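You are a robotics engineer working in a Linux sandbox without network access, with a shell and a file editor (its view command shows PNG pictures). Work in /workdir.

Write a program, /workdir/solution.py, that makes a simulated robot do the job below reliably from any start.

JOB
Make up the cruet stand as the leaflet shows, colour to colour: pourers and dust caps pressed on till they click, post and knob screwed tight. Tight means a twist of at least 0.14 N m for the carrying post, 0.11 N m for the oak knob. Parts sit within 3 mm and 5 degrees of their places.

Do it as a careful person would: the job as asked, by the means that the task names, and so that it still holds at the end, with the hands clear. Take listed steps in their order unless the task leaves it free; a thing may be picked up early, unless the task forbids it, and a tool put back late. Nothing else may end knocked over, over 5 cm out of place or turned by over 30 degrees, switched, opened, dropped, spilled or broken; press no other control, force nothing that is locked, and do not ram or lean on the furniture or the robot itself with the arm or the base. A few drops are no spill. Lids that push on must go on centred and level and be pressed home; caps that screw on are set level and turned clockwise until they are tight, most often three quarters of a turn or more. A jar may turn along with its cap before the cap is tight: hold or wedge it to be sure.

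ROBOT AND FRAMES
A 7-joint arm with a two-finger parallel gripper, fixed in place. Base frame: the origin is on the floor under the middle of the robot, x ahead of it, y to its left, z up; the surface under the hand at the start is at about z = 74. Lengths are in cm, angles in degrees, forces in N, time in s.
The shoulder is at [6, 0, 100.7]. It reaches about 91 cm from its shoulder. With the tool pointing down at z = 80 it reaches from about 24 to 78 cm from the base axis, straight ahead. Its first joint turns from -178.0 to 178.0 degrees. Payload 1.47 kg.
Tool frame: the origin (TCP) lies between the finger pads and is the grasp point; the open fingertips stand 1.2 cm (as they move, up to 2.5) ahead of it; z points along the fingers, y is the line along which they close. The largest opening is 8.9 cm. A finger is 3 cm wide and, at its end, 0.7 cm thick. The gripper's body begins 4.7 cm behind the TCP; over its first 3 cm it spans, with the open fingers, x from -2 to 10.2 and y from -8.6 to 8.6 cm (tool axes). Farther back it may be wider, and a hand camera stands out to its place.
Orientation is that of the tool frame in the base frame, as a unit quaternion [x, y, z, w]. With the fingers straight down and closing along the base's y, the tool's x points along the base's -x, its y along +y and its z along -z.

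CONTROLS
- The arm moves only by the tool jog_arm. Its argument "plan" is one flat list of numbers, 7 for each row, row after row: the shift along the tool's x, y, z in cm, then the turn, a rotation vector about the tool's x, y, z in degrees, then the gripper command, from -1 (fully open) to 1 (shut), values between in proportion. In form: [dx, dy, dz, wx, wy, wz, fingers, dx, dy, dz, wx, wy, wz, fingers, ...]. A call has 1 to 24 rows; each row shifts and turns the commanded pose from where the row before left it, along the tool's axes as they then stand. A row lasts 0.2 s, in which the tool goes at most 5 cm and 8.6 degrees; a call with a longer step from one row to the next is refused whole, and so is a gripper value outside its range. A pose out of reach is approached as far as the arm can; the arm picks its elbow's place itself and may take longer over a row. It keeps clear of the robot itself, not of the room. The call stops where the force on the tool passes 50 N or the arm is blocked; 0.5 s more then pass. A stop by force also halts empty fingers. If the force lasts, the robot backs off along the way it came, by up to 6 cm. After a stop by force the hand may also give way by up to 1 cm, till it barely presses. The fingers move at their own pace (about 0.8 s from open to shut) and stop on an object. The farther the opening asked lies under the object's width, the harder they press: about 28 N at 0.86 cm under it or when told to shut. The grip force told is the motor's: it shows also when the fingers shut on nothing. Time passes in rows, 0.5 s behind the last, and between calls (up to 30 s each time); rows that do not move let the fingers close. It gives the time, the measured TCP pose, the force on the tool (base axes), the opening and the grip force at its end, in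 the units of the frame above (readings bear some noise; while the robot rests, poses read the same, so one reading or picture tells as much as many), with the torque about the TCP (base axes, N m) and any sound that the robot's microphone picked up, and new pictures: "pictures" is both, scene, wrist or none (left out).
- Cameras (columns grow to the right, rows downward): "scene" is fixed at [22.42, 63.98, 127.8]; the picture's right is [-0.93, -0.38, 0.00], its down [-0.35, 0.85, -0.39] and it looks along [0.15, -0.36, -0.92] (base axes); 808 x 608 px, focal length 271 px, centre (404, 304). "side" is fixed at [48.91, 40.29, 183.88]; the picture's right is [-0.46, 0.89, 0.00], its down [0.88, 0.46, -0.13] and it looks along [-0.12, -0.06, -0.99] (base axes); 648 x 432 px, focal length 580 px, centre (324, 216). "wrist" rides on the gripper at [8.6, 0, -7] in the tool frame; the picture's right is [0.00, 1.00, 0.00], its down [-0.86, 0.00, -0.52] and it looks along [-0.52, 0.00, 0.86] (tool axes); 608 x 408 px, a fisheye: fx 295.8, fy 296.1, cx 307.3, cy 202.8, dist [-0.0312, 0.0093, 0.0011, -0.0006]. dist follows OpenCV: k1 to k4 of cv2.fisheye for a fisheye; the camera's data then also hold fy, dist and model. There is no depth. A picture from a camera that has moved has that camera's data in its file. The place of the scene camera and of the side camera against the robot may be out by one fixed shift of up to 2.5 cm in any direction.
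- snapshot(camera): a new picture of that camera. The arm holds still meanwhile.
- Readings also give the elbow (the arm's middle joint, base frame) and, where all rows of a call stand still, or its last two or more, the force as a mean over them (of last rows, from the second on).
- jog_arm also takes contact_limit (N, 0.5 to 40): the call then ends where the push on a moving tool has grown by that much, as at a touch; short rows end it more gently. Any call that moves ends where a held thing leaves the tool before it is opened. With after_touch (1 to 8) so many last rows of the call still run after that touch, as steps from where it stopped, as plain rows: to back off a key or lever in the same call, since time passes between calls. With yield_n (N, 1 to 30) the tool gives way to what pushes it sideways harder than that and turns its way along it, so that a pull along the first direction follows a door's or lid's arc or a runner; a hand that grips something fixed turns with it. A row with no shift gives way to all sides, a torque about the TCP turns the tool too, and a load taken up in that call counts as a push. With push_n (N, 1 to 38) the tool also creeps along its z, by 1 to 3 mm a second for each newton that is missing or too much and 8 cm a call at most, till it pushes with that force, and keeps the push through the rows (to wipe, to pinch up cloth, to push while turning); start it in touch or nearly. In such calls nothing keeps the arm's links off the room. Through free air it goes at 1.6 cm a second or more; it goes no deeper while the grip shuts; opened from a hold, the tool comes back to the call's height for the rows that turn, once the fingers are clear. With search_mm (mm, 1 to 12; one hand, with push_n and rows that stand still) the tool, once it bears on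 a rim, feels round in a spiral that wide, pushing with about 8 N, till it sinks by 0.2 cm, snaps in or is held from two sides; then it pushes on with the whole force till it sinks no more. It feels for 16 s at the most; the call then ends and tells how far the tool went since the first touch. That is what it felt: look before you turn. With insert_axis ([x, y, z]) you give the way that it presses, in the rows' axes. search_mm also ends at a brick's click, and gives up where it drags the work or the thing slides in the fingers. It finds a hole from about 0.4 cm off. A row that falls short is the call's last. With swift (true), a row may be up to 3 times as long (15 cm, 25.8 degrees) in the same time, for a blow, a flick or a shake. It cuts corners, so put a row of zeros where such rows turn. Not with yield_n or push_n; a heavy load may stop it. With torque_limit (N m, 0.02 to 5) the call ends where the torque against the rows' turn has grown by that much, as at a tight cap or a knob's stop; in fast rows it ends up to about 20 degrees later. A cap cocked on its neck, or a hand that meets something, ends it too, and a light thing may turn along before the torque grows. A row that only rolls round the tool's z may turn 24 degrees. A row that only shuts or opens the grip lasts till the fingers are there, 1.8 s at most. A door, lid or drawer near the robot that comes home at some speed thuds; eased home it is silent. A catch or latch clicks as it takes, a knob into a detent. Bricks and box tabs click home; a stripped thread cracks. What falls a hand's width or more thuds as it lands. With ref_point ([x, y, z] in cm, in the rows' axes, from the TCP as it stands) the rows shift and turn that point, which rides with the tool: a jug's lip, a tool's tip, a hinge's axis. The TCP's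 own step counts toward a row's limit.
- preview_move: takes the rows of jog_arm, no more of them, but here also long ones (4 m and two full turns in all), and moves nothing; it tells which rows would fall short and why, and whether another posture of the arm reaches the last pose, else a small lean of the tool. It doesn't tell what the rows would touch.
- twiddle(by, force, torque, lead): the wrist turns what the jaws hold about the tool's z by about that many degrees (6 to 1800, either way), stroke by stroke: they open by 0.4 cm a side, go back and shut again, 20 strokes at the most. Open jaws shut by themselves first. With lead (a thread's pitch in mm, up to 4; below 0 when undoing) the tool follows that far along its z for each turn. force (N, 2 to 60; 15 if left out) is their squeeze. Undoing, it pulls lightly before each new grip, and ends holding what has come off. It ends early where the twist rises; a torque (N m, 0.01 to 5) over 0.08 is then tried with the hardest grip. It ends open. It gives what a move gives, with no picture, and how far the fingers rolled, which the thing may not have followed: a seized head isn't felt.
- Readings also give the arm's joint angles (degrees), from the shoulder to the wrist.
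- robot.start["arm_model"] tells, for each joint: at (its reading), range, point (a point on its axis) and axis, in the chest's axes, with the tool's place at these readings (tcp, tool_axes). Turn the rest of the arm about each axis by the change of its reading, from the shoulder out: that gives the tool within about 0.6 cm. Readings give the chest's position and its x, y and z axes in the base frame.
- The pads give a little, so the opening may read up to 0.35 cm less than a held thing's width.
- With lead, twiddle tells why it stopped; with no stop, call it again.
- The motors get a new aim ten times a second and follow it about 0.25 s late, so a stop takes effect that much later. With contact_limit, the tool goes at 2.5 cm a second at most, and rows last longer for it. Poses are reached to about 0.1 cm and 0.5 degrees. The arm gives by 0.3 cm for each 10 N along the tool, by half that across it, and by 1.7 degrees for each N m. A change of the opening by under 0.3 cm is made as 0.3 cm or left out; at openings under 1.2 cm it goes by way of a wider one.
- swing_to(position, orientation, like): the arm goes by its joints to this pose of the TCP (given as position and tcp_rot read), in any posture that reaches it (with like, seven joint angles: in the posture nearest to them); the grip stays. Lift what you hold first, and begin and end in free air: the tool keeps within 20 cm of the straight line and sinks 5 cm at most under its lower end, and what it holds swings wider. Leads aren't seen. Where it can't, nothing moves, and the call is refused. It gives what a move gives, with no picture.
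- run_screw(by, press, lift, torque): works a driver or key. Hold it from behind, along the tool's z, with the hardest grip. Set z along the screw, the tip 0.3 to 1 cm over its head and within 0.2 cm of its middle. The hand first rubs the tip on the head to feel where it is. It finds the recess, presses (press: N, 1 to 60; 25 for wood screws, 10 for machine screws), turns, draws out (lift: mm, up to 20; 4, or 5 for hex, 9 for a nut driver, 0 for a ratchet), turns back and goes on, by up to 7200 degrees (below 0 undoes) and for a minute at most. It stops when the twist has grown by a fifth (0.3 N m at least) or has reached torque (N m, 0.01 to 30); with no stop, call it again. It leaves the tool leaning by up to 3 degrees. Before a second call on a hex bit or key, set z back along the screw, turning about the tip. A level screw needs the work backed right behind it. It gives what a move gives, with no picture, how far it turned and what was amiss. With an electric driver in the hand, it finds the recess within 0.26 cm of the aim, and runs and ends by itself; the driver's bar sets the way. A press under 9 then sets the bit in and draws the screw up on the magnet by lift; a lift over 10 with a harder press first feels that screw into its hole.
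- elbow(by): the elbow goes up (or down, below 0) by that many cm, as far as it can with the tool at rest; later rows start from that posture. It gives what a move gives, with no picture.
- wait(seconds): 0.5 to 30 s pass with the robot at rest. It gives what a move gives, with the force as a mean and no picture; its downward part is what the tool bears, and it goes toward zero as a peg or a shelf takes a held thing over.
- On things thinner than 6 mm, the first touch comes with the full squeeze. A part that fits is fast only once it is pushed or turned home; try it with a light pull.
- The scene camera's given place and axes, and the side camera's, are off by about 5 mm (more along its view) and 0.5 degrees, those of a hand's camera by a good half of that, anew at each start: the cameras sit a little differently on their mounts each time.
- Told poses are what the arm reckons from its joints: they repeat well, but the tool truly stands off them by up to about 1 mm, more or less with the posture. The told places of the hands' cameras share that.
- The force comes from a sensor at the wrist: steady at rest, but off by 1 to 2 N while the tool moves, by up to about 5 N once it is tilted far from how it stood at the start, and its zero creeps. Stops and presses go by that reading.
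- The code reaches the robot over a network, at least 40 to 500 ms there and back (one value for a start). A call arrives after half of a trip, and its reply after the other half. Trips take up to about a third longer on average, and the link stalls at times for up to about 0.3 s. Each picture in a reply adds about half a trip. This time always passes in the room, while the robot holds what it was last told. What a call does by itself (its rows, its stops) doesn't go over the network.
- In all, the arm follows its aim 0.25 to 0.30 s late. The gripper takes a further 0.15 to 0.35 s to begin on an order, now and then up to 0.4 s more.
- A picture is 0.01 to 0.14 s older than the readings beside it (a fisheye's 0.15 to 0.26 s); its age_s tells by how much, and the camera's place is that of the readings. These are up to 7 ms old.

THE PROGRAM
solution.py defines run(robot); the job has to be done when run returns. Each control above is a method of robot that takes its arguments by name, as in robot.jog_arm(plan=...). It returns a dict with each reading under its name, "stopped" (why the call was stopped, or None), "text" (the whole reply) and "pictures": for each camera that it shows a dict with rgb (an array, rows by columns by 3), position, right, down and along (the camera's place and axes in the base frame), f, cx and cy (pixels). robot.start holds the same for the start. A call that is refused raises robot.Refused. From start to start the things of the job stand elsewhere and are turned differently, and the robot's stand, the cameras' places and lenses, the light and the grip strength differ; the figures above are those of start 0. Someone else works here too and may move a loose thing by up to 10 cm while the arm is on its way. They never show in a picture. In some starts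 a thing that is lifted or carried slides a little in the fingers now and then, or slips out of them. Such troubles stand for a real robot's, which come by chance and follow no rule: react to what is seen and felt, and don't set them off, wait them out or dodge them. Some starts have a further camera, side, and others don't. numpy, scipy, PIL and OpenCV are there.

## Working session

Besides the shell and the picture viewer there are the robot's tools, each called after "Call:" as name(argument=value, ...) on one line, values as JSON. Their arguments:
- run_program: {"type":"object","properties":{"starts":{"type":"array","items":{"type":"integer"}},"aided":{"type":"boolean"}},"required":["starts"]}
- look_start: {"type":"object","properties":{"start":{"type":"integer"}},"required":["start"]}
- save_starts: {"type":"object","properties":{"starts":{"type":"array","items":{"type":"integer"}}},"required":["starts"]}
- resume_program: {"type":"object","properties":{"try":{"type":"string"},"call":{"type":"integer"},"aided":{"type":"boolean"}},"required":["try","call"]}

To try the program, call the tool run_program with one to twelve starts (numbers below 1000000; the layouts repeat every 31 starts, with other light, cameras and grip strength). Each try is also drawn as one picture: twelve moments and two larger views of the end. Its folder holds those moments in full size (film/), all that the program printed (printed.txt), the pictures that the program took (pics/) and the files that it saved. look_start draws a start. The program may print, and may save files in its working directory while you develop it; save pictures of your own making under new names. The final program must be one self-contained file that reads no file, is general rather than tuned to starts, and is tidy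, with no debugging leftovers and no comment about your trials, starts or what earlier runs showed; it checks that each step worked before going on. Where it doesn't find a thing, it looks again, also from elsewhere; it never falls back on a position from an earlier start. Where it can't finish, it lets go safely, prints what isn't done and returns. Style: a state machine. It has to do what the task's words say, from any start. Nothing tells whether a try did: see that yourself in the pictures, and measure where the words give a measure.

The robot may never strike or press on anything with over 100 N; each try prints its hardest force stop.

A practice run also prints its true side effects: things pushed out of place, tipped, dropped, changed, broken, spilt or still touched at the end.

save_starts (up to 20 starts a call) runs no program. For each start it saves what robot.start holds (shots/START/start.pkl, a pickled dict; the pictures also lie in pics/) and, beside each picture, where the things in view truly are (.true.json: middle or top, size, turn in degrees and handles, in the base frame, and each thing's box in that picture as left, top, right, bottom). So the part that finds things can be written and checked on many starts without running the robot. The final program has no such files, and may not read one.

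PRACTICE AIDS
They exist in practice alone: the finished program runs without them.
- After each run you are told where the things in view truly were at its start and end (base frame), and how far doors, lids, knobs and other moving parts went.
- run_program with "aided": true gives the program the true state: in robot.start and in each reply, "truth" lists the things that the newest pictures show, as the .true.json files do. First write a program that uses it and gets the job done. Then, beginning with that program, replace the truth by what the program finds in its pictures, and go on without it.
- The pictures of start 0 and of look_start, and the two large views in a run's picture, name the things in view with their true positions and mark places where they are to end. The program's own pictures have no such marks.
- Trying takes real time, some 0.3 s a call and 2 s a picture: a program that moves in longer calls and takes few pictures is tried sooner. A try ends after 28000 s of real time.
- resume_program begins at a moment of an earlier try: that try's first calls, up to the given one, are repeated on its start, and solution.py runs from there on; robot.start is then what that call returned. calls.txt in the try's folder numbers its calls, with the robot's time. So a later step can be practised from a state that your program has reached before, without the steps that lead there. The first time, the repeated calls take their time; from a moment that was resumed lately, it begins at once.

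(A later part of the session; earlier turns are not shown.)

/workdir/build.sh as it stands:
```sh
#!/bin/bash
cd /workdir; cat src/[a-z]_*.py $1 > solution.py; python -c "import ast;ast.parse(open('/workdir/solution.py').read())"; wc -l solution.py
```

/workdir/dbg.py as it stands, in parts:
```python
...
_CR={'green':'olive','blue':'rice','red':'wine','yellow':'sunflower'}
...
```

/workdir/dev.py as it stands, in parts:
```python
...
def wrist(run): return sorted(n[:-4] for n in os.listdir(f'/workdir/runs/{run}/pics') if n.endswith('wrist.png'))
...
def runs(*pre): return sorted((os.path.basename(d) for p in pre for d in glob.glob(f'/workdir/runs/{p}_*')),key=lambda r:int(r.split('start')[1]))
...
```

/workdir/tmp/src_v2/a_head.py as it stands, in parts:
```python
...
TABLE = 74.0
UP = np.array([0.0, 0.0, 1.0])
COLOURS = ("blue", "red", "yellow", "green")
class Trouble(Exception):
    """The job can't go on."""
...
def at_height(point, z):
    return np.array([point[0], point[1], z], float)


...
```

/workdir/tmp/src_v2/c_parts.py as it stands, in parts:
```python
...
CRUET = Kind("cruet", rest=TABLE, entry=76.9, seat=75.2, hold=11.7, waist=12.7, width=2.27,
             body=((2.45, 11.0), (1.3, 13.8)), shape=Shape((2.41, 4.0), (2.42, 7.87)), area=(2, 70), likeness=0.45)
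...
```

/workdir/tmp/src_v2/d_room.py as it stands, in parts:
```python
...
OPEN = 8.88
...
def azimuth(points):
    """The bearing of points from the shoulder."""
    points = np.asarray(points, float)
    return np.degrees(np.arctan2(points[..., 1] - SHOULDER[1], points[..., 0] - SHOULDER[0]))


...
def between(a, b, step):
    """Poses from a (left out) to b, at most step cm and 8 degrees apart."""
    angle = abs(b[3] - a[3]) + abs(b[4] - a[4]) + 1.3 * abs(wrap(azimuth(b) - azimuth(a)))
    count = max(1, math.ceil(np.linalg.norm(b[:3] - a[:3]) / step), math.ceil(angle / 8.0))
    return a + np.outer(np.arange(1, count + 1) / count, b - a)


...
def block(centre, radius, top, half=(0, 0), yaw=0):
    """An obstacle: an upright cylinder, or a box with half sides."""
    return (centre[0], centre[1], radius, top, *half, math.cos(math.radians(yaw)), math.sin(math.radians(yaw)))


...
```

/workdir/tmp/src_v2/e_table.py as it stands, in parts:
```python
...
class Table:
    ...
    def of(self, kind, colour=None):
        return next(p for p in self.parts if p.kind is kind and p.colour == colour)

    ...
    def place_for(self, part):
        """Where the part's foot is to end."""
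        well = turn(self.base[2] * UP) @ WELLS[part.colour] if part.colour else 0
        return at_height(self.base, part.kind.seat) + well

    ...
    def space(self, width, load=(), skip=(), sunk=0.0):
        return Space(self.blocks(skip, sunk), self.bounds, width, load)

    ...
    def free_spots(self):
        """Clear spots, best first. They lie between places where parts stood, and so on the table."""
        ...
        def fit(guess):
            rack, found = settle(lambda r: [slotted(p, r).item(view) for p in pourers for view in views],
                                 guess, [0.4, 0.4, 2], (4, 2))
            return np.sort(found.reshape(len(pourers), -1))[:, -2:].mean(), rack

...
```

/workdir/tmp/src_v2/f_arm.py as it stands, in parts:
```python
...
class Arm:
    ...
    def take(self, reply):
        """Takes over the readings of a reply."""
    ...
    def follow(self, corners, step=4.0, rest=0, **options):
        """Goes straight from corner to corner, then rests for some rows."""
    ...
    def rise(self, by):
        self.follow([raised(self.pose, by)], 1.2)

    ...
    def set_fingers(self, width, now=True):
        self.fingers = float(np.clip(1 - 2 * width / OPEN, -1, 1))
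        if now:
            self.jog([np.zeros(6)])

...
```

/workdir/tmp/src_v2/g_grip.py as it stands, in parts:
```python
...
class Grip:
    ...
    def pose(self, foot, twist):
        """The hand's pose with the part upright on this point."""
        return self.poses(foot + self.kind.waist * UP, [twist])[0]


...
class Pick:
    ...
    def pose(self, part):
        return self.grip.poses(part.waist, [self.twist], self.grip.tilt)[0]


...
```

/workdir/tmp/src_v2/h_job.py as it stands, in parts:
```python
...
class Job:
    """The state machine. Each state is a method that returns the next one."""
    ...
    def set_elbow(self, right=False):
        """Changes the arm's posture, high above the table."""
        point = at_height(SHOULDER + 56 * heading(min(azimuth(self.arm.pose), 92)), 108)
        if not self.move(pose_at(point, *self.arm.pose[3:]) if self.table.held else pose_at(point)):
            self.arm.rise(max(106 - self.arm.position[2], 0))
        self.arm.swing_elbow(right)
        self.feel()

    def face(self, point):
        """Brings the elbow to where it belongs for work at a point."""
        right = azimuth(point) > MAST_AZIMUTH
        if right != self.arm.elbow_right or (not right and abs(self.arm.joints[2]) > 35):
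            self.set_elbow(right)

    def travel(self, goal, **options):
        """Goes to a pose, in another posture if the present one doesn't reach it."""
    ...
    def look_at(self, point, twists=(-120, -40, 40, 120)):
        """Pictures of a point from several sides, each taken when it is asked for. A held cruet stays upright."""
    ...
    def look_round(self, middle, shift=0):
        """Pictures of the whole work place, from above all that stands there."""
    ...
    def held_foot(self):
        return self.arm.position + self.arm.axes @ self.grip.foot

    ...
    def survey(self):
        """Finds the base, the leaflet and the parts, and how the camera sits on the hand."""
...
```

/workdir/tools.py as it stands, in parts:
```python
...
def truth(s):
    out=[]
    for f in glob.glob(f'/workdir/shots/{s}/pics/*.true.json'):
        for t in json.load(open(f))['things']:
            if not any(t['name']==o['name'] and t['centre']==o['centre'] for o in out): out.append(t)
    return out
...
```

```bash
cd /workdir && ./p - <<'E'
from dev import *
from PIL import Image
ims=[]
for r in runs('042'):
    n=wrist(r)[-1]
    im=cv2.imread(f'runs/{r}/pics/{n}.png')
    cv2.putText(im,r+' '+n,(5,20),0,0.6,(0,0,255),2)
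    ims.append(cv2.resize(im,(500,336)))
rows=[np.hstack(ims[i:i+3]) for i in range(0,12,3)]
cv2.imwrite('tmp/end042.png',np.vstack(rows))
print(Image.open('runs/042_start95/film.png').size)
E
```

```text
(1280, 1000)
```

View /workdir/tmp/end042.png

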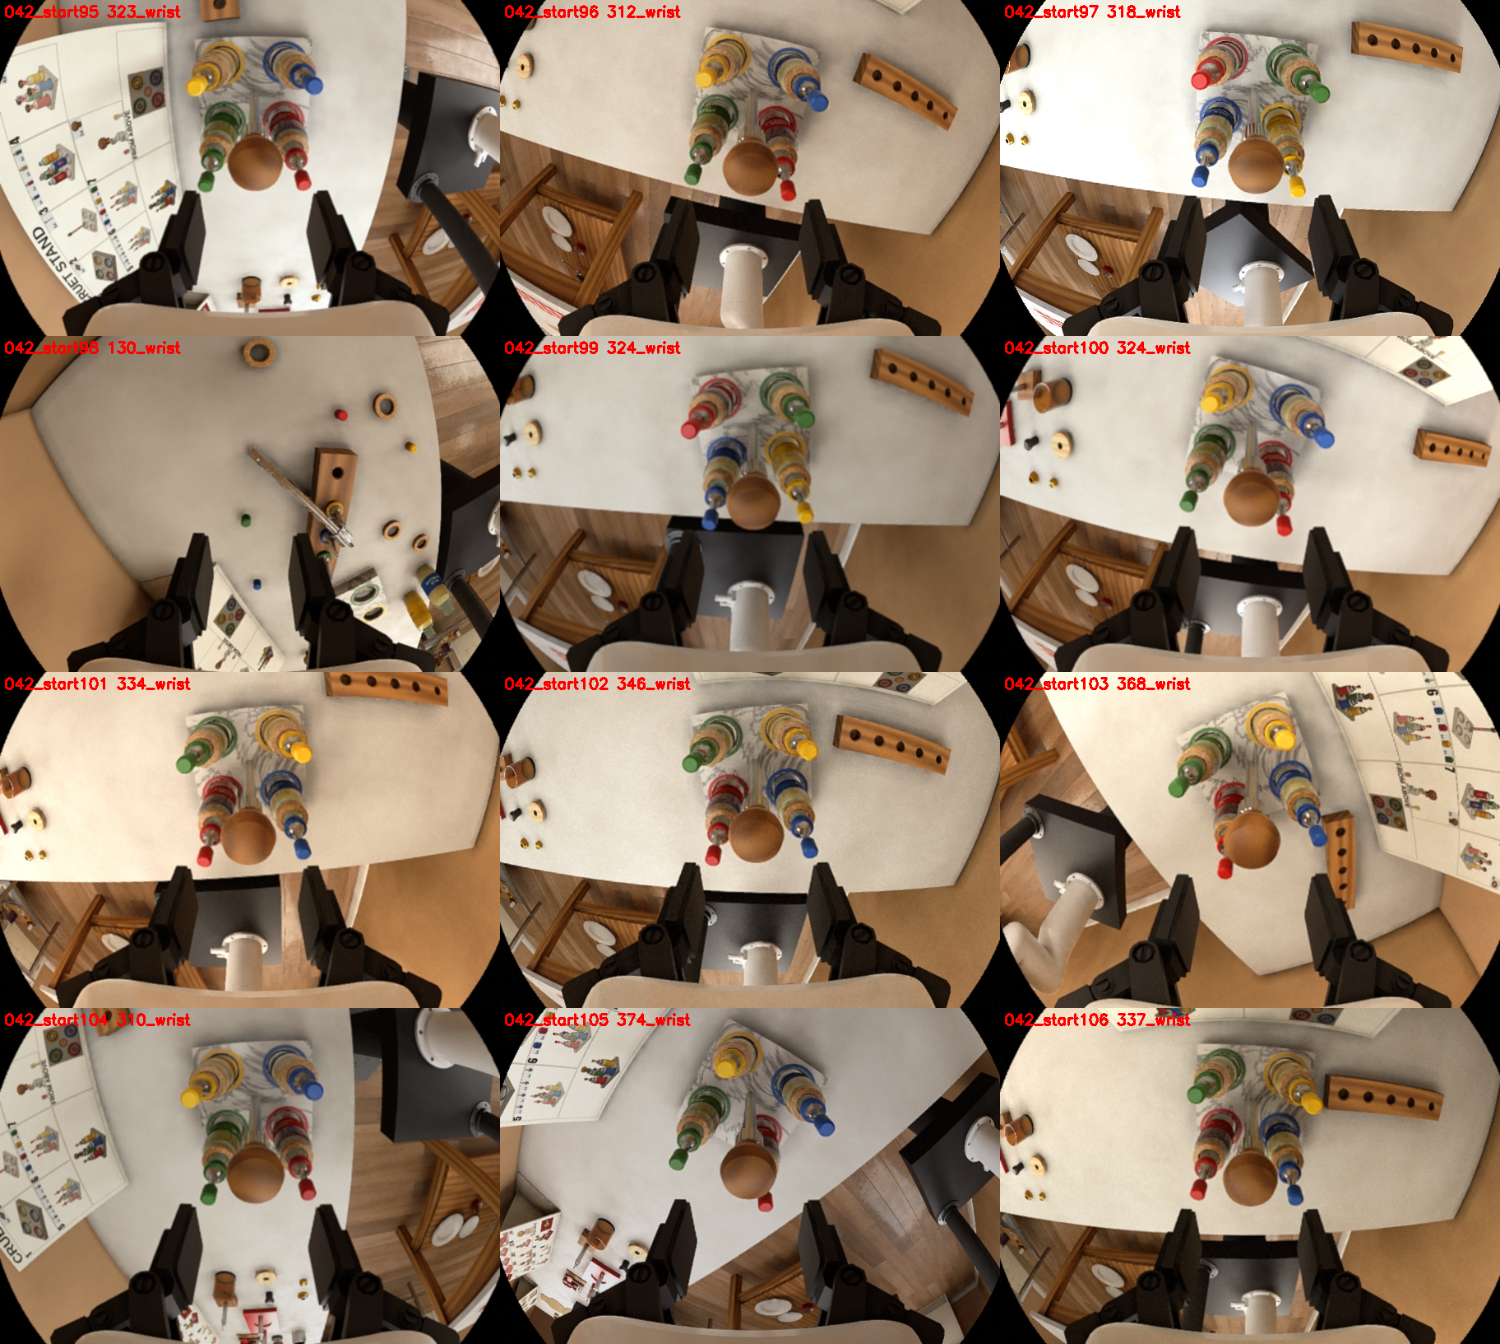

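```bash
cd /workdir && cat dbg.py; cat hook_slip.py; cat tmp/opt.py; cat resume.py; cat s.sh; cat tmp/stop.py; cat drops.py | head -30; cat tools.py
```

```text
import pickle as _pk
np.set_printoptions(suppress=True,linewidth=200,precision=2)
_L=open('log.txt','w')
def _P(*x): _L.write(' '.join(str(v) for v in x)+'\n'); _L.flush()
_CR={'green':'olive','blue':'rice','red':'wine','yellow':'sunflower'}
_KINDS={k.name:k for k in (POST,CRUET,COLLAR,POURER,CAP,KNOB)}
def _truth(job,p,near,up=UP):
    T=job.arm.reply.get('truth') or []
    key={'post':'carrying post','cruet':f"{_CR.get(p.colour)}",'collar':'collar','pourer':f'{p.colour} pourer','cap':f'{p.colour} dust cap','knob':'oak knob'}[p.kind.name]
    L=[t for t in T if key in t['name']]
    if not L or near is None: return ''
    c=near+p.kind.length/2*up
    t=min(L,key=lambda t:np.linalg.norm(t['centre']-c))
    d=np.array(t['centre'])-c; tilt=np.degrees(np.arccos(np.clip(up[2],-1,1)))
    return f"err {d} tilt {t['tilt']}"+(' !!' if abs(d).max()>0.3 or abs(t['tilt']-tilt)>3 else '')
_S=[]
def _dump(job,n):
    t=job.table; P=t.parts; ix=lambda p: None if p is None else P.index(p)
    plain=lambda d:{k:v for k,v in d.items() if isinstance(v,(int,float,str,bool,tuple,np.ndarray,np.floating,np.bool_,type(None)))}
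    g=lambda x: x and dict(plain(vars(x)),kind=x.kind.name)
    _S.append(dict(time=job.arm.reply['time'],next=n.__name__ if n else None,table=dict(plain(vars(t)),homes=list(t.homes)),held=ix(t.held),part=ix(job.part),
        parts=[plain(vars(p)) for p in P],job=dict(plain(vars(job)),offsets=dict(job.offsets)),grip=g(job.grip),pick=job.pick and dict(plain(vars(job.pick)),grip=g(job.pick.grip)),
        barred=job.planner.barred,arm=dict(elbow_right=job.arm.elbow_right,fix=job.arm.fix,fingers=job.arm.fingers,heard=job.arm.heard),
        tries={(ix(k[0]),k[1]):v for k,v in job.tries.items()}))
    _pk.dump(_S,open('states.pkl','wb'))
def _load(self,S):
    t=self.table; P=t.parts; ob=lambda i: None if i is None else P[i]
    g=lambda d: d and Grip(**dict(d,kind=_KINDS[d['kind']]))
    vars(t).update(S['table']); vars(self).update(S['job']); vars(self.arm).update(S['arm'])
    for p,d in zip(P,S['parts']): vars(p).update(d)
    t.held=ob(S['held']); self.part=ob(S['part']); self.grip=g(S['grip']); self.planner.barred=S['barred']
    self.pick=S['pick'] and Pick(**dict(S['pick'],grip=g(S['pick']['grip'])))
    self.tries=Counter({(ob(k[0]),k[1]):v for k,v in S['tries'].items()})
    return getattr(self,S['next'])
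_NOTE=[]; _LAST=[None]
_settle=settle
def settle(*a,**k):
    _LAST[0]=_settle(*a,**k); return _LAST[0]
def _spy(name,show):
    f=getattr(Job,name)
    def g(self,*a,**k):
        _LAST[0]=None; r=f(self,*a,**k)
        if _LAST[0]: _NOTE.append(f"<{name} {show(self,_LAST[0][0])} {_LAST[0][1]}{'' if r else ' !!'}>")
        return r
    setattr(Job,name,g)
_spy('see_held',lambda j,v:v); _spy('sits',lambda j,v:v[:3]-j.part.waist)
def _wrap(name):
    f=getattr(Job,name)
    def g(self):
        import time as _t
        t0=_t.process_time()
        try: n=f(self)
        except BaseException as e:
            _dump(self,self.slipped if isinstance(e,Slipped) else getattr(self,name)); _P(f"t{self.arm.reply['time']:.1f}",name,self.part,'EXC !!',repr(e),self.arm.pose,self.arm.reply['ft_force'],self.arm.width,*_NOTE); _NOTE.clear(); raise
        a=self.arm; p=self.part; x=''
        if name=='survey': x=f'fix {a.fix} base {self.table.base} missing {[str(q) for q in self.table.parts if q.foot is None]}'
        if name=='approach': x=f'pitch {self.pick.grip.pitch-self.pick.grip.tilt} twist {self.pick.twist:.0f} cost {self.pick.cost:.1f} '
        if name in('approach','inspect','search','park','slipped') and p.foot is not None and not self.table.held: x+=f'foot {p.foot} '+(f'T{p.tilt} Y{wrap(p.yaw):.0f} ' if p.tilt else '')+_truth(self,p,p.foot,p.up)
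        if name in('take','carry','insert','press','slipped') and self.table.held: x=f'w {a.width} g {a.reply["gripper_force"]} F {a.reply["ft_force"]} foot {self.held_foot()} '+_truth(self,p,self.held_foot(),a.axes@self.grip.up)
        if name=='carry' and n.__name__=='insert': x+=f' aim {(self.target-self.table.place_for(p))[:2]} tw {self.twist} P {self.grip.pitch:.0f}'
        if name=='push': x+=f' F {a.reply["ft_force"]} z {a.position[2]}'
        if name=='check': x=_truth(self,p,self.table.place_for(p))
        if name!='choose' or n.__name__!='approach': _P(f"t{a.reply['time']:.1f} {name}>{n.__name__ if n else None} {p} q3 {a.joints[2]:.0f} n{_N[0]} cpu{_t.process_time()-t0:.0f}",x,*_NOTE); _NOTE.clear()
        _N[0]=0
        _dump(self,n)
        return n
    g.__name__=name; setattr(Job,name,g)
_names=list(vars(Job))
for _n in _names[_names.index('survey'):]:
    if callable(getattr(Job,_n)) and _n[0]!='_': _wrap(_n)
_N=[0,0]
_take=Arm.take
def _t(self,reply):
    _N[0]+=1
    s=str(reply.get('stopped') or '')
    if 'force on the tool changed' in s: _NOTE.append(f"<touch z{reply['position'][2]}>")
    elif s: _NOTE.append(f"<{'' if 'torque asked' in s else '!! '}{s[:110]} {reply['position']} {reply['ft_force']}>")
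    if 'out of reach' in reply['text']: _NOTE.append('<!! short '+reply['text'].split('out of reach')[1][36:120].split('\n')[0]+'>')
    if _N[1]==0: _pk.dump({k:v for k,v in reply.items() if k in('position','tcp_rot')},open('start.pkl','wb')); _N[1]=1
    if reply.get('fingers rolled') is not None: _NOTE.append(f"<rolled {reply['fingers rolled']} z{reply['position'][2]}>")
    if reply.get('heard'): _NOTE.append(f"<{reply['heard']}{'' if reply['heard']=='snap' else ' !!'} F{reply['ft_force'][2]} z{reply['position'][2]}>")
    return _take(self,reply)
Arm.take=_t

# test only: parts are let go at a random row of their way; slides are imitated by a wrong belief
_rng=[None]; _plan={}; _JOB=[None]
_carry=Job.carry
def _c(self):
    p=self.part; _JOB[0]=self
    if _rng[0] is None: _rng[0]=np.random.default_rng(int(abs(self.table.base[0])*10)+_SEED)
    if p not in _plan:
        r=_rng[0]; _plan[p]=r.uniform(0.05,1.15) if r.random()<_DROP.get(p.kind.name,0) else None
        if _plan[p] is None and r.random()<_SLIDE.get(p.kind.name,0):
            d=r.uniform(0.4,1.0); self.grip.waist=self.grip.waist+d*self.grip.up; _P('t0 FAKE-SLIDE',p,round(d,2))
    n=_carry(self)
    if _plan[p] is not None and n.__name__=='insert':
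        self.arm.follow([raised(self.arm.pose,-1.2)],1.0); _let(self.arm,[]); self.feel()
    return n
_c.__name__='carry'; Job.carry=_c
_jog=Arm.jog
def _let(arm,rows):
    job=_JOB[0]; p=job.part; _plan[p]=None
    _P('t0 FORCED-SLIP',p,job.held_foot(),'place',job.table.place_for(p))
    arm.set_fingers(arm.width+0.8,now=False); _jog(arm,[np.array(r)*0.3 for r in rows[:2]]+[np.zeros(6)]*3)
    arm.rise(3 if p.kind in(POST,CRUET,POURER) else 1); arm.set_fingers(0)
    if arm.width<0.4: raise Slipped
def _j(self,rows,pictures='none',**o):
    job=_JOB[0]
    if job and job.table.held and _plan.get(job.part) is not None and _plan[job.part]<1 and len(rows)>5:
        k=max(1,int(_plan[job.part]*(len(rows)-2))); _jog(self,list(rows[:k])+[np.zeros(6)]); _let(self,rows[k:]); raise Slipped
    return _jog(self,rows,pictures,**o)
Arm.jog=_j

_SEED=7
_DROP={'collar':0.2,'pourer':0.25,'cap':0.25,'knob':0.5,'cruet':0.15}
_SLIDE={'collar':0.1,'pourer':0.15,'cap':0.15,'knob':0.3,'cruet':0.15,'post':0.3}
"""resume.py TRY TIME [state] [extra.py] : builds solution.py that carries on from the state saved at that time"""
import sys,pickle,base64,subprocess
r,t=sys.argv[1],float(sys.argv[2])
S=[s for s in pickle.load(open(f'runs/{r}/states.pkl','rb')) if abs(s['time']-t)<0.06][0]
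if len(sys.argv)>3 and sys.argv[3]!='-': S['next']=sys.argv[3]
call=[l.split()[0] for l in open(f'runs/{r}/calls.txt') if l[0].isdigit() and abs(float(l.split()[1])-t)<0.06][-1]
subprocess.run(['./build.sh',' '.join(['dbg.py']+sys.argv[4:])])
open('solution.py','a').write(f'''
def _survey(self):
    import base64
    return _load(self,_pk.loads(base64.b64decode({base64.b64encode(pickle.dumps(S))!r})))
Job.survey=_survey
''')
print('call',call,'next',S['next'])
#!/bin/bash
python sm.py "$@" | sed -E 's/ +/ /g; s/w [0-9.]+ g [0-9.]+ F \[[^]]*\] //; s/<touch z([0-9.]+)>/\1/g' | grep -v 'finish>None'

_ch=Job.carry
def _c2(self): raise Trouble('enough')
_c2.__name__='carry'; Job.carry=_c2
from held import *
def drops(r): return pickle.load(open(f'/workdir/runs/{r}/drops.pkl','rb'))
DR=['021_start3','021_start25','021_start29']
def tfind(d,p):
    key={'post':'post','cruet':'cruet','pourer':f'{p.colour} pourer','cap':f'{p.colour} dust','knob':'knob'}[p.kind.name]
    L=[t for t in d['truth'] if key in t['name']]
    return L[0] if L else None
PARTS={str(p):p for p in Table().parts}
import pickle, json, glob, numpy as np, cv2
from PIL import Image
def load(s):
    return pickle.load(open(f'/workdir/shots/{s}/start.pkl','rb'))
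def truth(s):
    out=[]
    for f in glob.glob(f'/workdir/shots/{s}/pics/*.true.json'):
        for t in json.load(open(f))['things']:
            if not any(t['name']==o['name'] and t['centre']==o['centre'] for o in out): out.append(t)
    return out
def save(name,img): Image.fromarray(np.ascontiguousarray(img)).save('/workdir/tmp/'+name)
def sheet(imgs,cols,size=None):
    if size is None: size=(max(i.shape[1] for i in imgs),max(i.shape[0] for i in imgs))
    rows=(len(imgs)+cols-1)//cols
    S=np.zeros((rows*size[1],cols*size[0],3),np.uint8)
    for k,i in enumerate(imgs):
        f=min(size[0]/i.shape[1],size[1]/i.shape[0])
        j=cv2.resize(i,(int(i.shape[1]*f),int(i.shape[0]*f)),interpolation=cv2.INTER_AREA if f<1 else cv2.INTER_CUBIC)
        S[(k//cols)*size[1]:(k//cols)*size[1]+j.shape[0],(k%cols)*size[0]:(k%cols)*size[0]+j.shape[1]]=j
    return S
def proj(cam,P):
    P=np.asarray(P,float); d=P-np.asarray(cam['position'])
    x=d@np.asarray(cam['right']); y=d@np.asarray(cam['down']); z=d@np.asarray(cam['along'])
    if cam.get('model')=='fisheye':
        r=np.hypot(x,y); th=np.arctan2(r,z); k=cam['dist']
        td=th*(1+k[0]*th**2+k[1]*th**4+k[2]*th**6+k[3]*th**8); s=td/np.maximum(r,1e-9)
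        return np.stack([cam['cx']+cam['f']*x*s,cam['cy']+cam['fy']*y*s],-1)
    z=np.where(z>1e-3,z,1e-3)
    return np.stack([cam['cx']+cam['f']*x/z,cam['cy']+cam['f']*y/z],-1)
def ortho(cam,c,ang,w,h,res,z=74):
    u,v=np.meshgrid((np.arange(w)-w/2)*res,(h/2-np.arange(h))*res)
    ca,sa=np.cos(ang),np.sin(ang)
    P=np.stack([c[0]+ca*u-sa*v,c[1]+sa*u+ca*v,np.full_like(u,z)],-1)
    q=proj(cam,P).astype(np.float32)
    return cv2.remap(cam['rgb'],q[...,0],q[...,1],cv2.INTER_CUBIC)
def pic(run,name):
    base=f'/workdir/runs/{run}/pics/{name}'
    c=json.load(open(base+'.json')); c['rgb']=np.array(Image.open(base+'.png').convert('RGB'))
    for k in ('position','right','down','along','dist'):
        if k in c: c[k]=np.array(c[k])
    return c
def label(im,t):
    im=im.copy(); cv2.putText(im,str(t),(5,20),0,0.6,(255,0,255),2); return im
def elevation(cam,c,z0,z1,w,res,grid=1.0):
    """picture on the vertical plane through c that faces the camera, with a grid"""
    d=np.array(c[:2])-cam['position'][:2]; d/=np.linalg.norm(d); t=np.array([-d[1],d[0]])
    u,v=np.meshgrid(np.arange(-w,w,res),np.arange(z1,z0,-res))
    P=np.stack([c[0]-t[0]*u,c[1]-t[1]*u,v],-1)
    q=proj(cam,P).astype(np.float32)
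    im=cv2.remap(cam['rgb'],q[...,0],q[...,1],cv2.INTER_CUBIC)
    for z in np.arange(np.ceil(z0),z1,grid):
        y=min(int((z1-z)/res),im.shape[0]-1); im[y,::4]=(255,0,255); cv2.putText(im,f'{z:.0f}',(2,y-2),0,0.45,(0,0,255),1)
    for x in np.arange(-np.floor(w),w,grid):
        xx=min(int((x+w)/res),im.shape[1]-1); im[::4,xx]=(255,0,255)
    return im
def ray(cam,uv):
    uv=np.asarray(uv,float)
    x=(uv[...,0]-cam['cx'])/cam['f']; y=(uv[...,1]-cam['cy'])/cam.get('fy',cam['f'])
    if cam.get('model')=='fisheye':
        td=np.hypot(x,y); th=td.copy(); k=cam['dist']
        for _ in range(6): th=td/(1+k[0]*th**2+k[1]*th**4+k[2]*th**6+k[3]*th**8)
        s=np.sin(th)/np.maximum(td,1e-9); d=np.stack([x*s,y*s,np.cos(th)],-1)
    else: d=np.stack([x,y,np.ones_like(x)],-1)
    return d@np.stack([cam['right'],cam['down'],cam['along']])
def hit(cam,uv,z):
    d=ray(cam,uv); return cam['position']+d*((z-cam['position'][2])/d[...,2])[...,None]
```

```bash
cd /workdir && for d in runs/0{2,3,4}*; do if [ -f $d/log.txt ] && ! grep -q "_DROP\|hook" $d/solution.py; then grep -H "slipped" $d/log.txt | cut -c1-150 | head -4; fi; done | head -60
```

```text
runs/022_start12/log.txt:t524.1 slipped>park pourer (green) q3 -26 n6 cpu0 w 0.66 g 27.6 F [0.1, 0.0, -0.5] foot [58.1 12.6 81.7] err [ 0.03  0.12 -3.
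runs/027_start31/log.txt:t328.2 slipped>inspect collar (yellow) q3 22 n4 cpu0 foot [49.09 31.95 74.  ] err [ 0.81 -4.05 -0.05] tilt 0 !!
runs/027_start33/log.txt:t217.5 slipped>inspect post q3 12 n4 cpu0 foot [12.4  57.69 76.8 ] err [ 0.   -0.79  0.4 ] tilt 0 !!
runs/037_start52/log.txt:t759.0 slipped>inspect knob q3 16 n4 cpu0 foot [ 5.89 42.75 74.  ] 
runs/037_start55/log.txt:t217.4 slipped>inspect cruet (yellow) q3 34 n4 cpu0 foot [18.64 47.37 74.  ] err [ 3.46 -5.87  0.  ] tilt 0 !!
runs/037_start55/log.txt:t1150.1 slipped>inspect cap (blue) q3 7 n4 cpu0 foot [55.82 16.62 74.  ] 
runs/037_start56/log.txt:t348.0 slipped>inspect collar (yellow) q3 19 n4 cpu0 foot [ 9.58 38.66 74.  ] err [ 5.22  1.54 -0.05] tilt 0 !!
runs/037_start60/log.txt:t225.9 slipped>inspect cruet (green) q3 25 n6 cpu0 foot [40.31 42.09 74.  ] err [ 0.09 -0.29  0.  ] tilt 0
runs/041_start83/log.txt:t263.8 slipped>inspect cruet (blue) q3 108 n4 cpu0 foot [-2.18 43.6  74.  ] err [-8.32 -0.5   0.  ] tilt 0 !!
runs/041_start92/log.txt:t715.5 slipped>inspect cap (red) q3 7 n4 cpu0 foot [54.37 31.56 74.  ] err [ 0.13 -4.66  0.  ] tilt 0 !!
runs/041_start93/log.txt:t342.0 slipped>inspect collar (red) q3 -6 n4 cpu0 foot [39.62 26.52 74.  ] err [ 2.48 -3.92 -0.05] tilt 0 !!
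```

```bash
cd /workdir && ./p - <<'E'
from dev import *
for t in truth(5):
    if 'post' in t['name'] or 'olive' in t['name']: print(t)
E
cat runs/042_start98/printed.txt | head -40; cat exp_drop.py; cat hook_drop.py; grep -n "post" runs/042_start98/*.txt | head
```

```text
{'name': 'olive oil cruet', 'centre': [-16.9, 55.7, 80.9], 'size': [4.8, 4.8, 13.8], 'yaw': -25.0, 'tilt': 0, 'foot_top_z': [74.0, 87.8]}
{'name': 'carrying post', 'centre': [35.9, 46.1, 84.7], 'size': [2.4, 2.4, 20.4], 'yaw': -113.0, 'tilt': 0, 'foot_top_z': [74.5, 94.9], 'box': [324, 166, 357, 271]}
Stopping: post: too many goes to grip it
Not done: post
Not done: cruet (blue)
Not done: cruet (red)
Not done: cruet (yellow)
Not done: cruet (green)
Not done: collar (blue)
Not done: collar (red)
Not done: collar (yellow)
Not done: collar (green)
Not done: pourer (blue)
Not done: pourer (red)
Not done: pourer (yellow)
Not done: pourer (green)
Not done: cap (blue)
Not done: cap (red)
Not done: cap (yellow)
Not done: cap (green)
Not done: knob

def run(robot):
    job=Job(robot); arm,table=job.arm,job.table; job.survey()
    rng=np.random.default_rng(int(abs(table.base[0])*100)); data=[]; extra=[]
    blocks0=table.blocks
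    table.blocks=lambda skip=(),rack=True: blocks0(skip,rack)+extra
    def snap(tag,pose):
        try: job.travel(pose,pictures='wrist')
        except Trouble: return
        data.append(dict(tag=tag,pic=arm.reply['pictures']['wrist'],truth=arm.reply.get('truth'),fix=arm.fix,pose=arm.pose))
    order=[table.parts[0],table.of(KNOB)]+[table.of(POURER,c) for c in ('yellow','green','red')]+[table.of(CAP,c) for c in COLOURS]+[table.of(CRUET,c) for c in rng.permutation(COLOURS)[:2]]
    for p in order:
        job.part=p; s=job.approach
        try:
            while s.__name__!='carry':
                s=s()
                if s.__name__ in('search','choose'): raise Trouble('skip')
        except Trouble as e:
            print(p,e); continue
        g=np.array([at_height(SHOULDER+r*heading(azimuth(table.base)+a),75) for r in range(34,64,2) for a in range(-60,45,3)])
        g=g[azimuth(g)<100]
        d=np.minimum(distance(table.blocks(),g),table.bounds(g)-5); spot_=g[d.argmax()]
        z={'post':79,'cruet':80,'knob':rng.uniform(82,96)}.get(p.kind.name,rng.uniform(80,95))
        pose=job.grip.pose(at_height(spot_,z),rng.uniform(-60,60))
        try: job.travel(pose)
        except (Trouble,Dropped) as e: print(p,'travel',e)
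        if p.kind is CRUET: arm.follow([pose+[0,0,0,0,24]])
        arm.set_fingers(OPEN,now=False); table.held=None; p.foot=None
        arm.follow([pose_at(arm.pose[:3]+5*heading(rng.uniform(0,360))+(p.kind is POST)*8*UP,*arm.pose[3:])],2.0,rest=8)
        snap(f'{p} over',pose_at(at_height(spot_,104)))
        t=[t for t in arm.reply['truth'] if {'post':'post','cruet':_CR.get(p.colour,'?'),'pourer':f'{p.colour} pourer','cap':f'{p.colour} dust','knob':'knob'}[p.kind.name] in t['name']]
        c=np.array(t[0]['centre']) if t else spot_
        print(p,'from',spot_.round(),round(z),t[:1] and {k:v for k,v in t[0].items() if k not in('box','name')},arm.heard); arm.heard=''
        extra.append(block(c,{'post':9,'cruet':7}.get(p.kind.name,3),79))
        if 28<gap(c,SHOULDER)<70 and azimuth(c)<102:
            for tw in (-100,0,100): snap(f'{p} close',pose_at(at_height(c,86 if p.kind in(POURER,CAP) else 92),tw+rng.uniform(-20,20)))
    job.set_elbow()
    look=arm.look
    def look2():
        data.append(dict(tag='round',pic=arm.reply['pictures']['wrist'],truth=arm.reply.get('truth'),fix=arm.fix,pose=arm.pose)); return look()
    arm.look=look2
    job.look_round(azimuth(table.base))
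    _pk.dump(data,open('drops.pkl','wb'))

# forced drops: chosen parts are let fall once on their way
_rng=None; _dropped=set()
_carry=Job.carry
def _c(self):
    global _rng
    p,arm,table=self.part,self.arm,self.table
    if _rng is None: _rng=np.random.default_rng(int(abs(table.base[0])*10)+_SEED)
    if p not in _dropped and p.kind.name in _DROP and _rng.random()<_DROP[p.kind.name]:
        _dropped.add(p)
        spots=table.free_spots()[:4]; s=spots[_rng.integers(len(spots))]
        z={'post':79,'cruet':78}.get(p.kind.name,_rng.uniform(78,90))
        pose=self.grip.poses(at_height(s,z+p.kind.waist),[_rng.uniform(-60,60)],self.grip.tilt)[0]
        if self.move(pose):
            arm.set_fingers(p.kind.width+1,now=False)
            arm.follow([pose_at(arm.pose[:3]+3*heading(_rng.uniform(0,360))+(p.kind is POST)*5*UP,*arm.pose[3:])],1.0,rest=2)
            arm.rise(3); arm.set_fingers(0); _P('t0 FORCED-DROP',p,pose)
            raise Slipped
    _dropped.add(p)
    return _carry(self)
_c.__name__='carry'; Job.carry=_c
runs/042_start98/printed.txt:1:Stopping: post: too many goes to grip it
runs/042_start98/printed.txt:2:Not done: post
```

```bash
cd /workdir && cp -r src tmp/src_v3 && cat > tmp/exp_post.py <<'E'

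def run(robot):
    job=Job(robot); arm,table=job.arm,job.table; job.survey()
    rng=np.random.default_rng(int(abs(table.base[0])*100)+int(arm.fix[0]*1000)%97); data=[]; extra=[]; tag=[None]
    blocks0=table.blocks
    table.blocks=lambda skip=(),sunk=0.0: blocks0(skip,sunk)+extra
    look=arm.look
    def look2():
        if tag[0]: data.append(dict(tag=tag[0],pic=arm.reply['pictures']['wrist'],truth=arm.reply.get('truth'),fix=arm.fix,pose=arm.pose,state=len(_S)-1,drop=drop))
        return look()
    arm.look=look2
    def get(p):
        job.part=p; s=job.approach
        while s.__name__!='carry':
            s=s()
            if s.__name__ in('search','choose'): raise Trouble('skip')
    def true(key):
        t=[t for d in data for t in d['truth'] if key in t['name']]
        return t[-1] if t else None
    # the post
    p=table.parts[0]; get(p)
    cost,tw=job.planner.fit(p,job.grip,job.twist)
    goal=job.grip.pose(at_height(table.place_for(p),p.kind.entry+2),tw)
    way=job.space().way(arm.pose,goal,0.1,2.0) or job.space().way(arm.pose,goal,0.1,1.0)
    poses=np.vstack([between(a,b,3.0) for a,b in zip(way,way[1:]) if not np.allclose(a,b)])
    k=int(rng.uniform(0.1,0.85)*len(poses))
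    arm.follow([poses[0],poses[k]] if k<2 else [w for w in way[1:] if False]+list(poses[:k+1]),3.0)
    arm.set_fingers(arm.width+1.5,now=False); table.held=None
    arm.follow([arm.pose+0.7*(poses[min(k+2,len(poses)-1)]-poses[k])],0.8,rest=3)
    drop=at_height(job.held_foot(),TABLE); p.foot=None
    arm.set_fingers(OPEN); arm.rise(8); arm.take(robot.wait(seconds=4))
    tag[0]='post near'; list(job.look_at(drop+2*UP,(-120,-40,40,120))) 
    tag[0]=None; job.set_elbow(); tag[0]='post round'; job.look_round(azimuth(table.base))
    t=true('post'); print('post',drop,t,arm.heard); arm.heard=''
    if t:
        c=np.array(t['centre']); extra.append(block(c,11,t['foot_top_z'][1]+1))
        tag[0]='post close'; job.face(c); list(job.look_at(c))
    for colour in rng.permutation(COLOURS)[:2]:
        tag[0]=None; p=table.of(CRUET,colour)
        try:
            get(p); s=table.free_spots()[0]
            job.travel(job.grip.pose(at_height(s,TABLE+2.5),rng.uniform(-100,100)))
        except (Trouble,Slipped) as e: print(p,e); break
        arm.follow([job.grip.poses(at_height(s,TABLE+14),[arm.pose[3]],-28)[0]],1.0,rest=1)
        drop=at_height(job.held_foot(),TABLE); arm.set_fingers(6); table.held=None; p.foot=None; arm.rise(8); arm.set_fingers(OPEN); arm.take(robot.wait(seconds=4))
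        tag[0]=f'{colour} near'; extra.append(block(drop,10,80)); list(job.look_at(drop+12.7*UP)); extra.pop()
        t=true(_CR[colour]); print(p,drop,t,arm.heard); arm.heard=''
        if t:
            c=np.array(t['centre']); extra.append(block(c,7.5,t['foot_top_z'][1]))
            tag[0]=f'{colour} close'; list(job.look_at(c))
    tag[0]=None; job.set_elbow(); tag[0]='cruet round'; job.look_round(azimuth(table.base))
    _pk.dump(data,open('drops.pkl','wb'))
E
./build.sh "dbg.py tmp/exp_post.py"
```

```text
1822 solution.py
```

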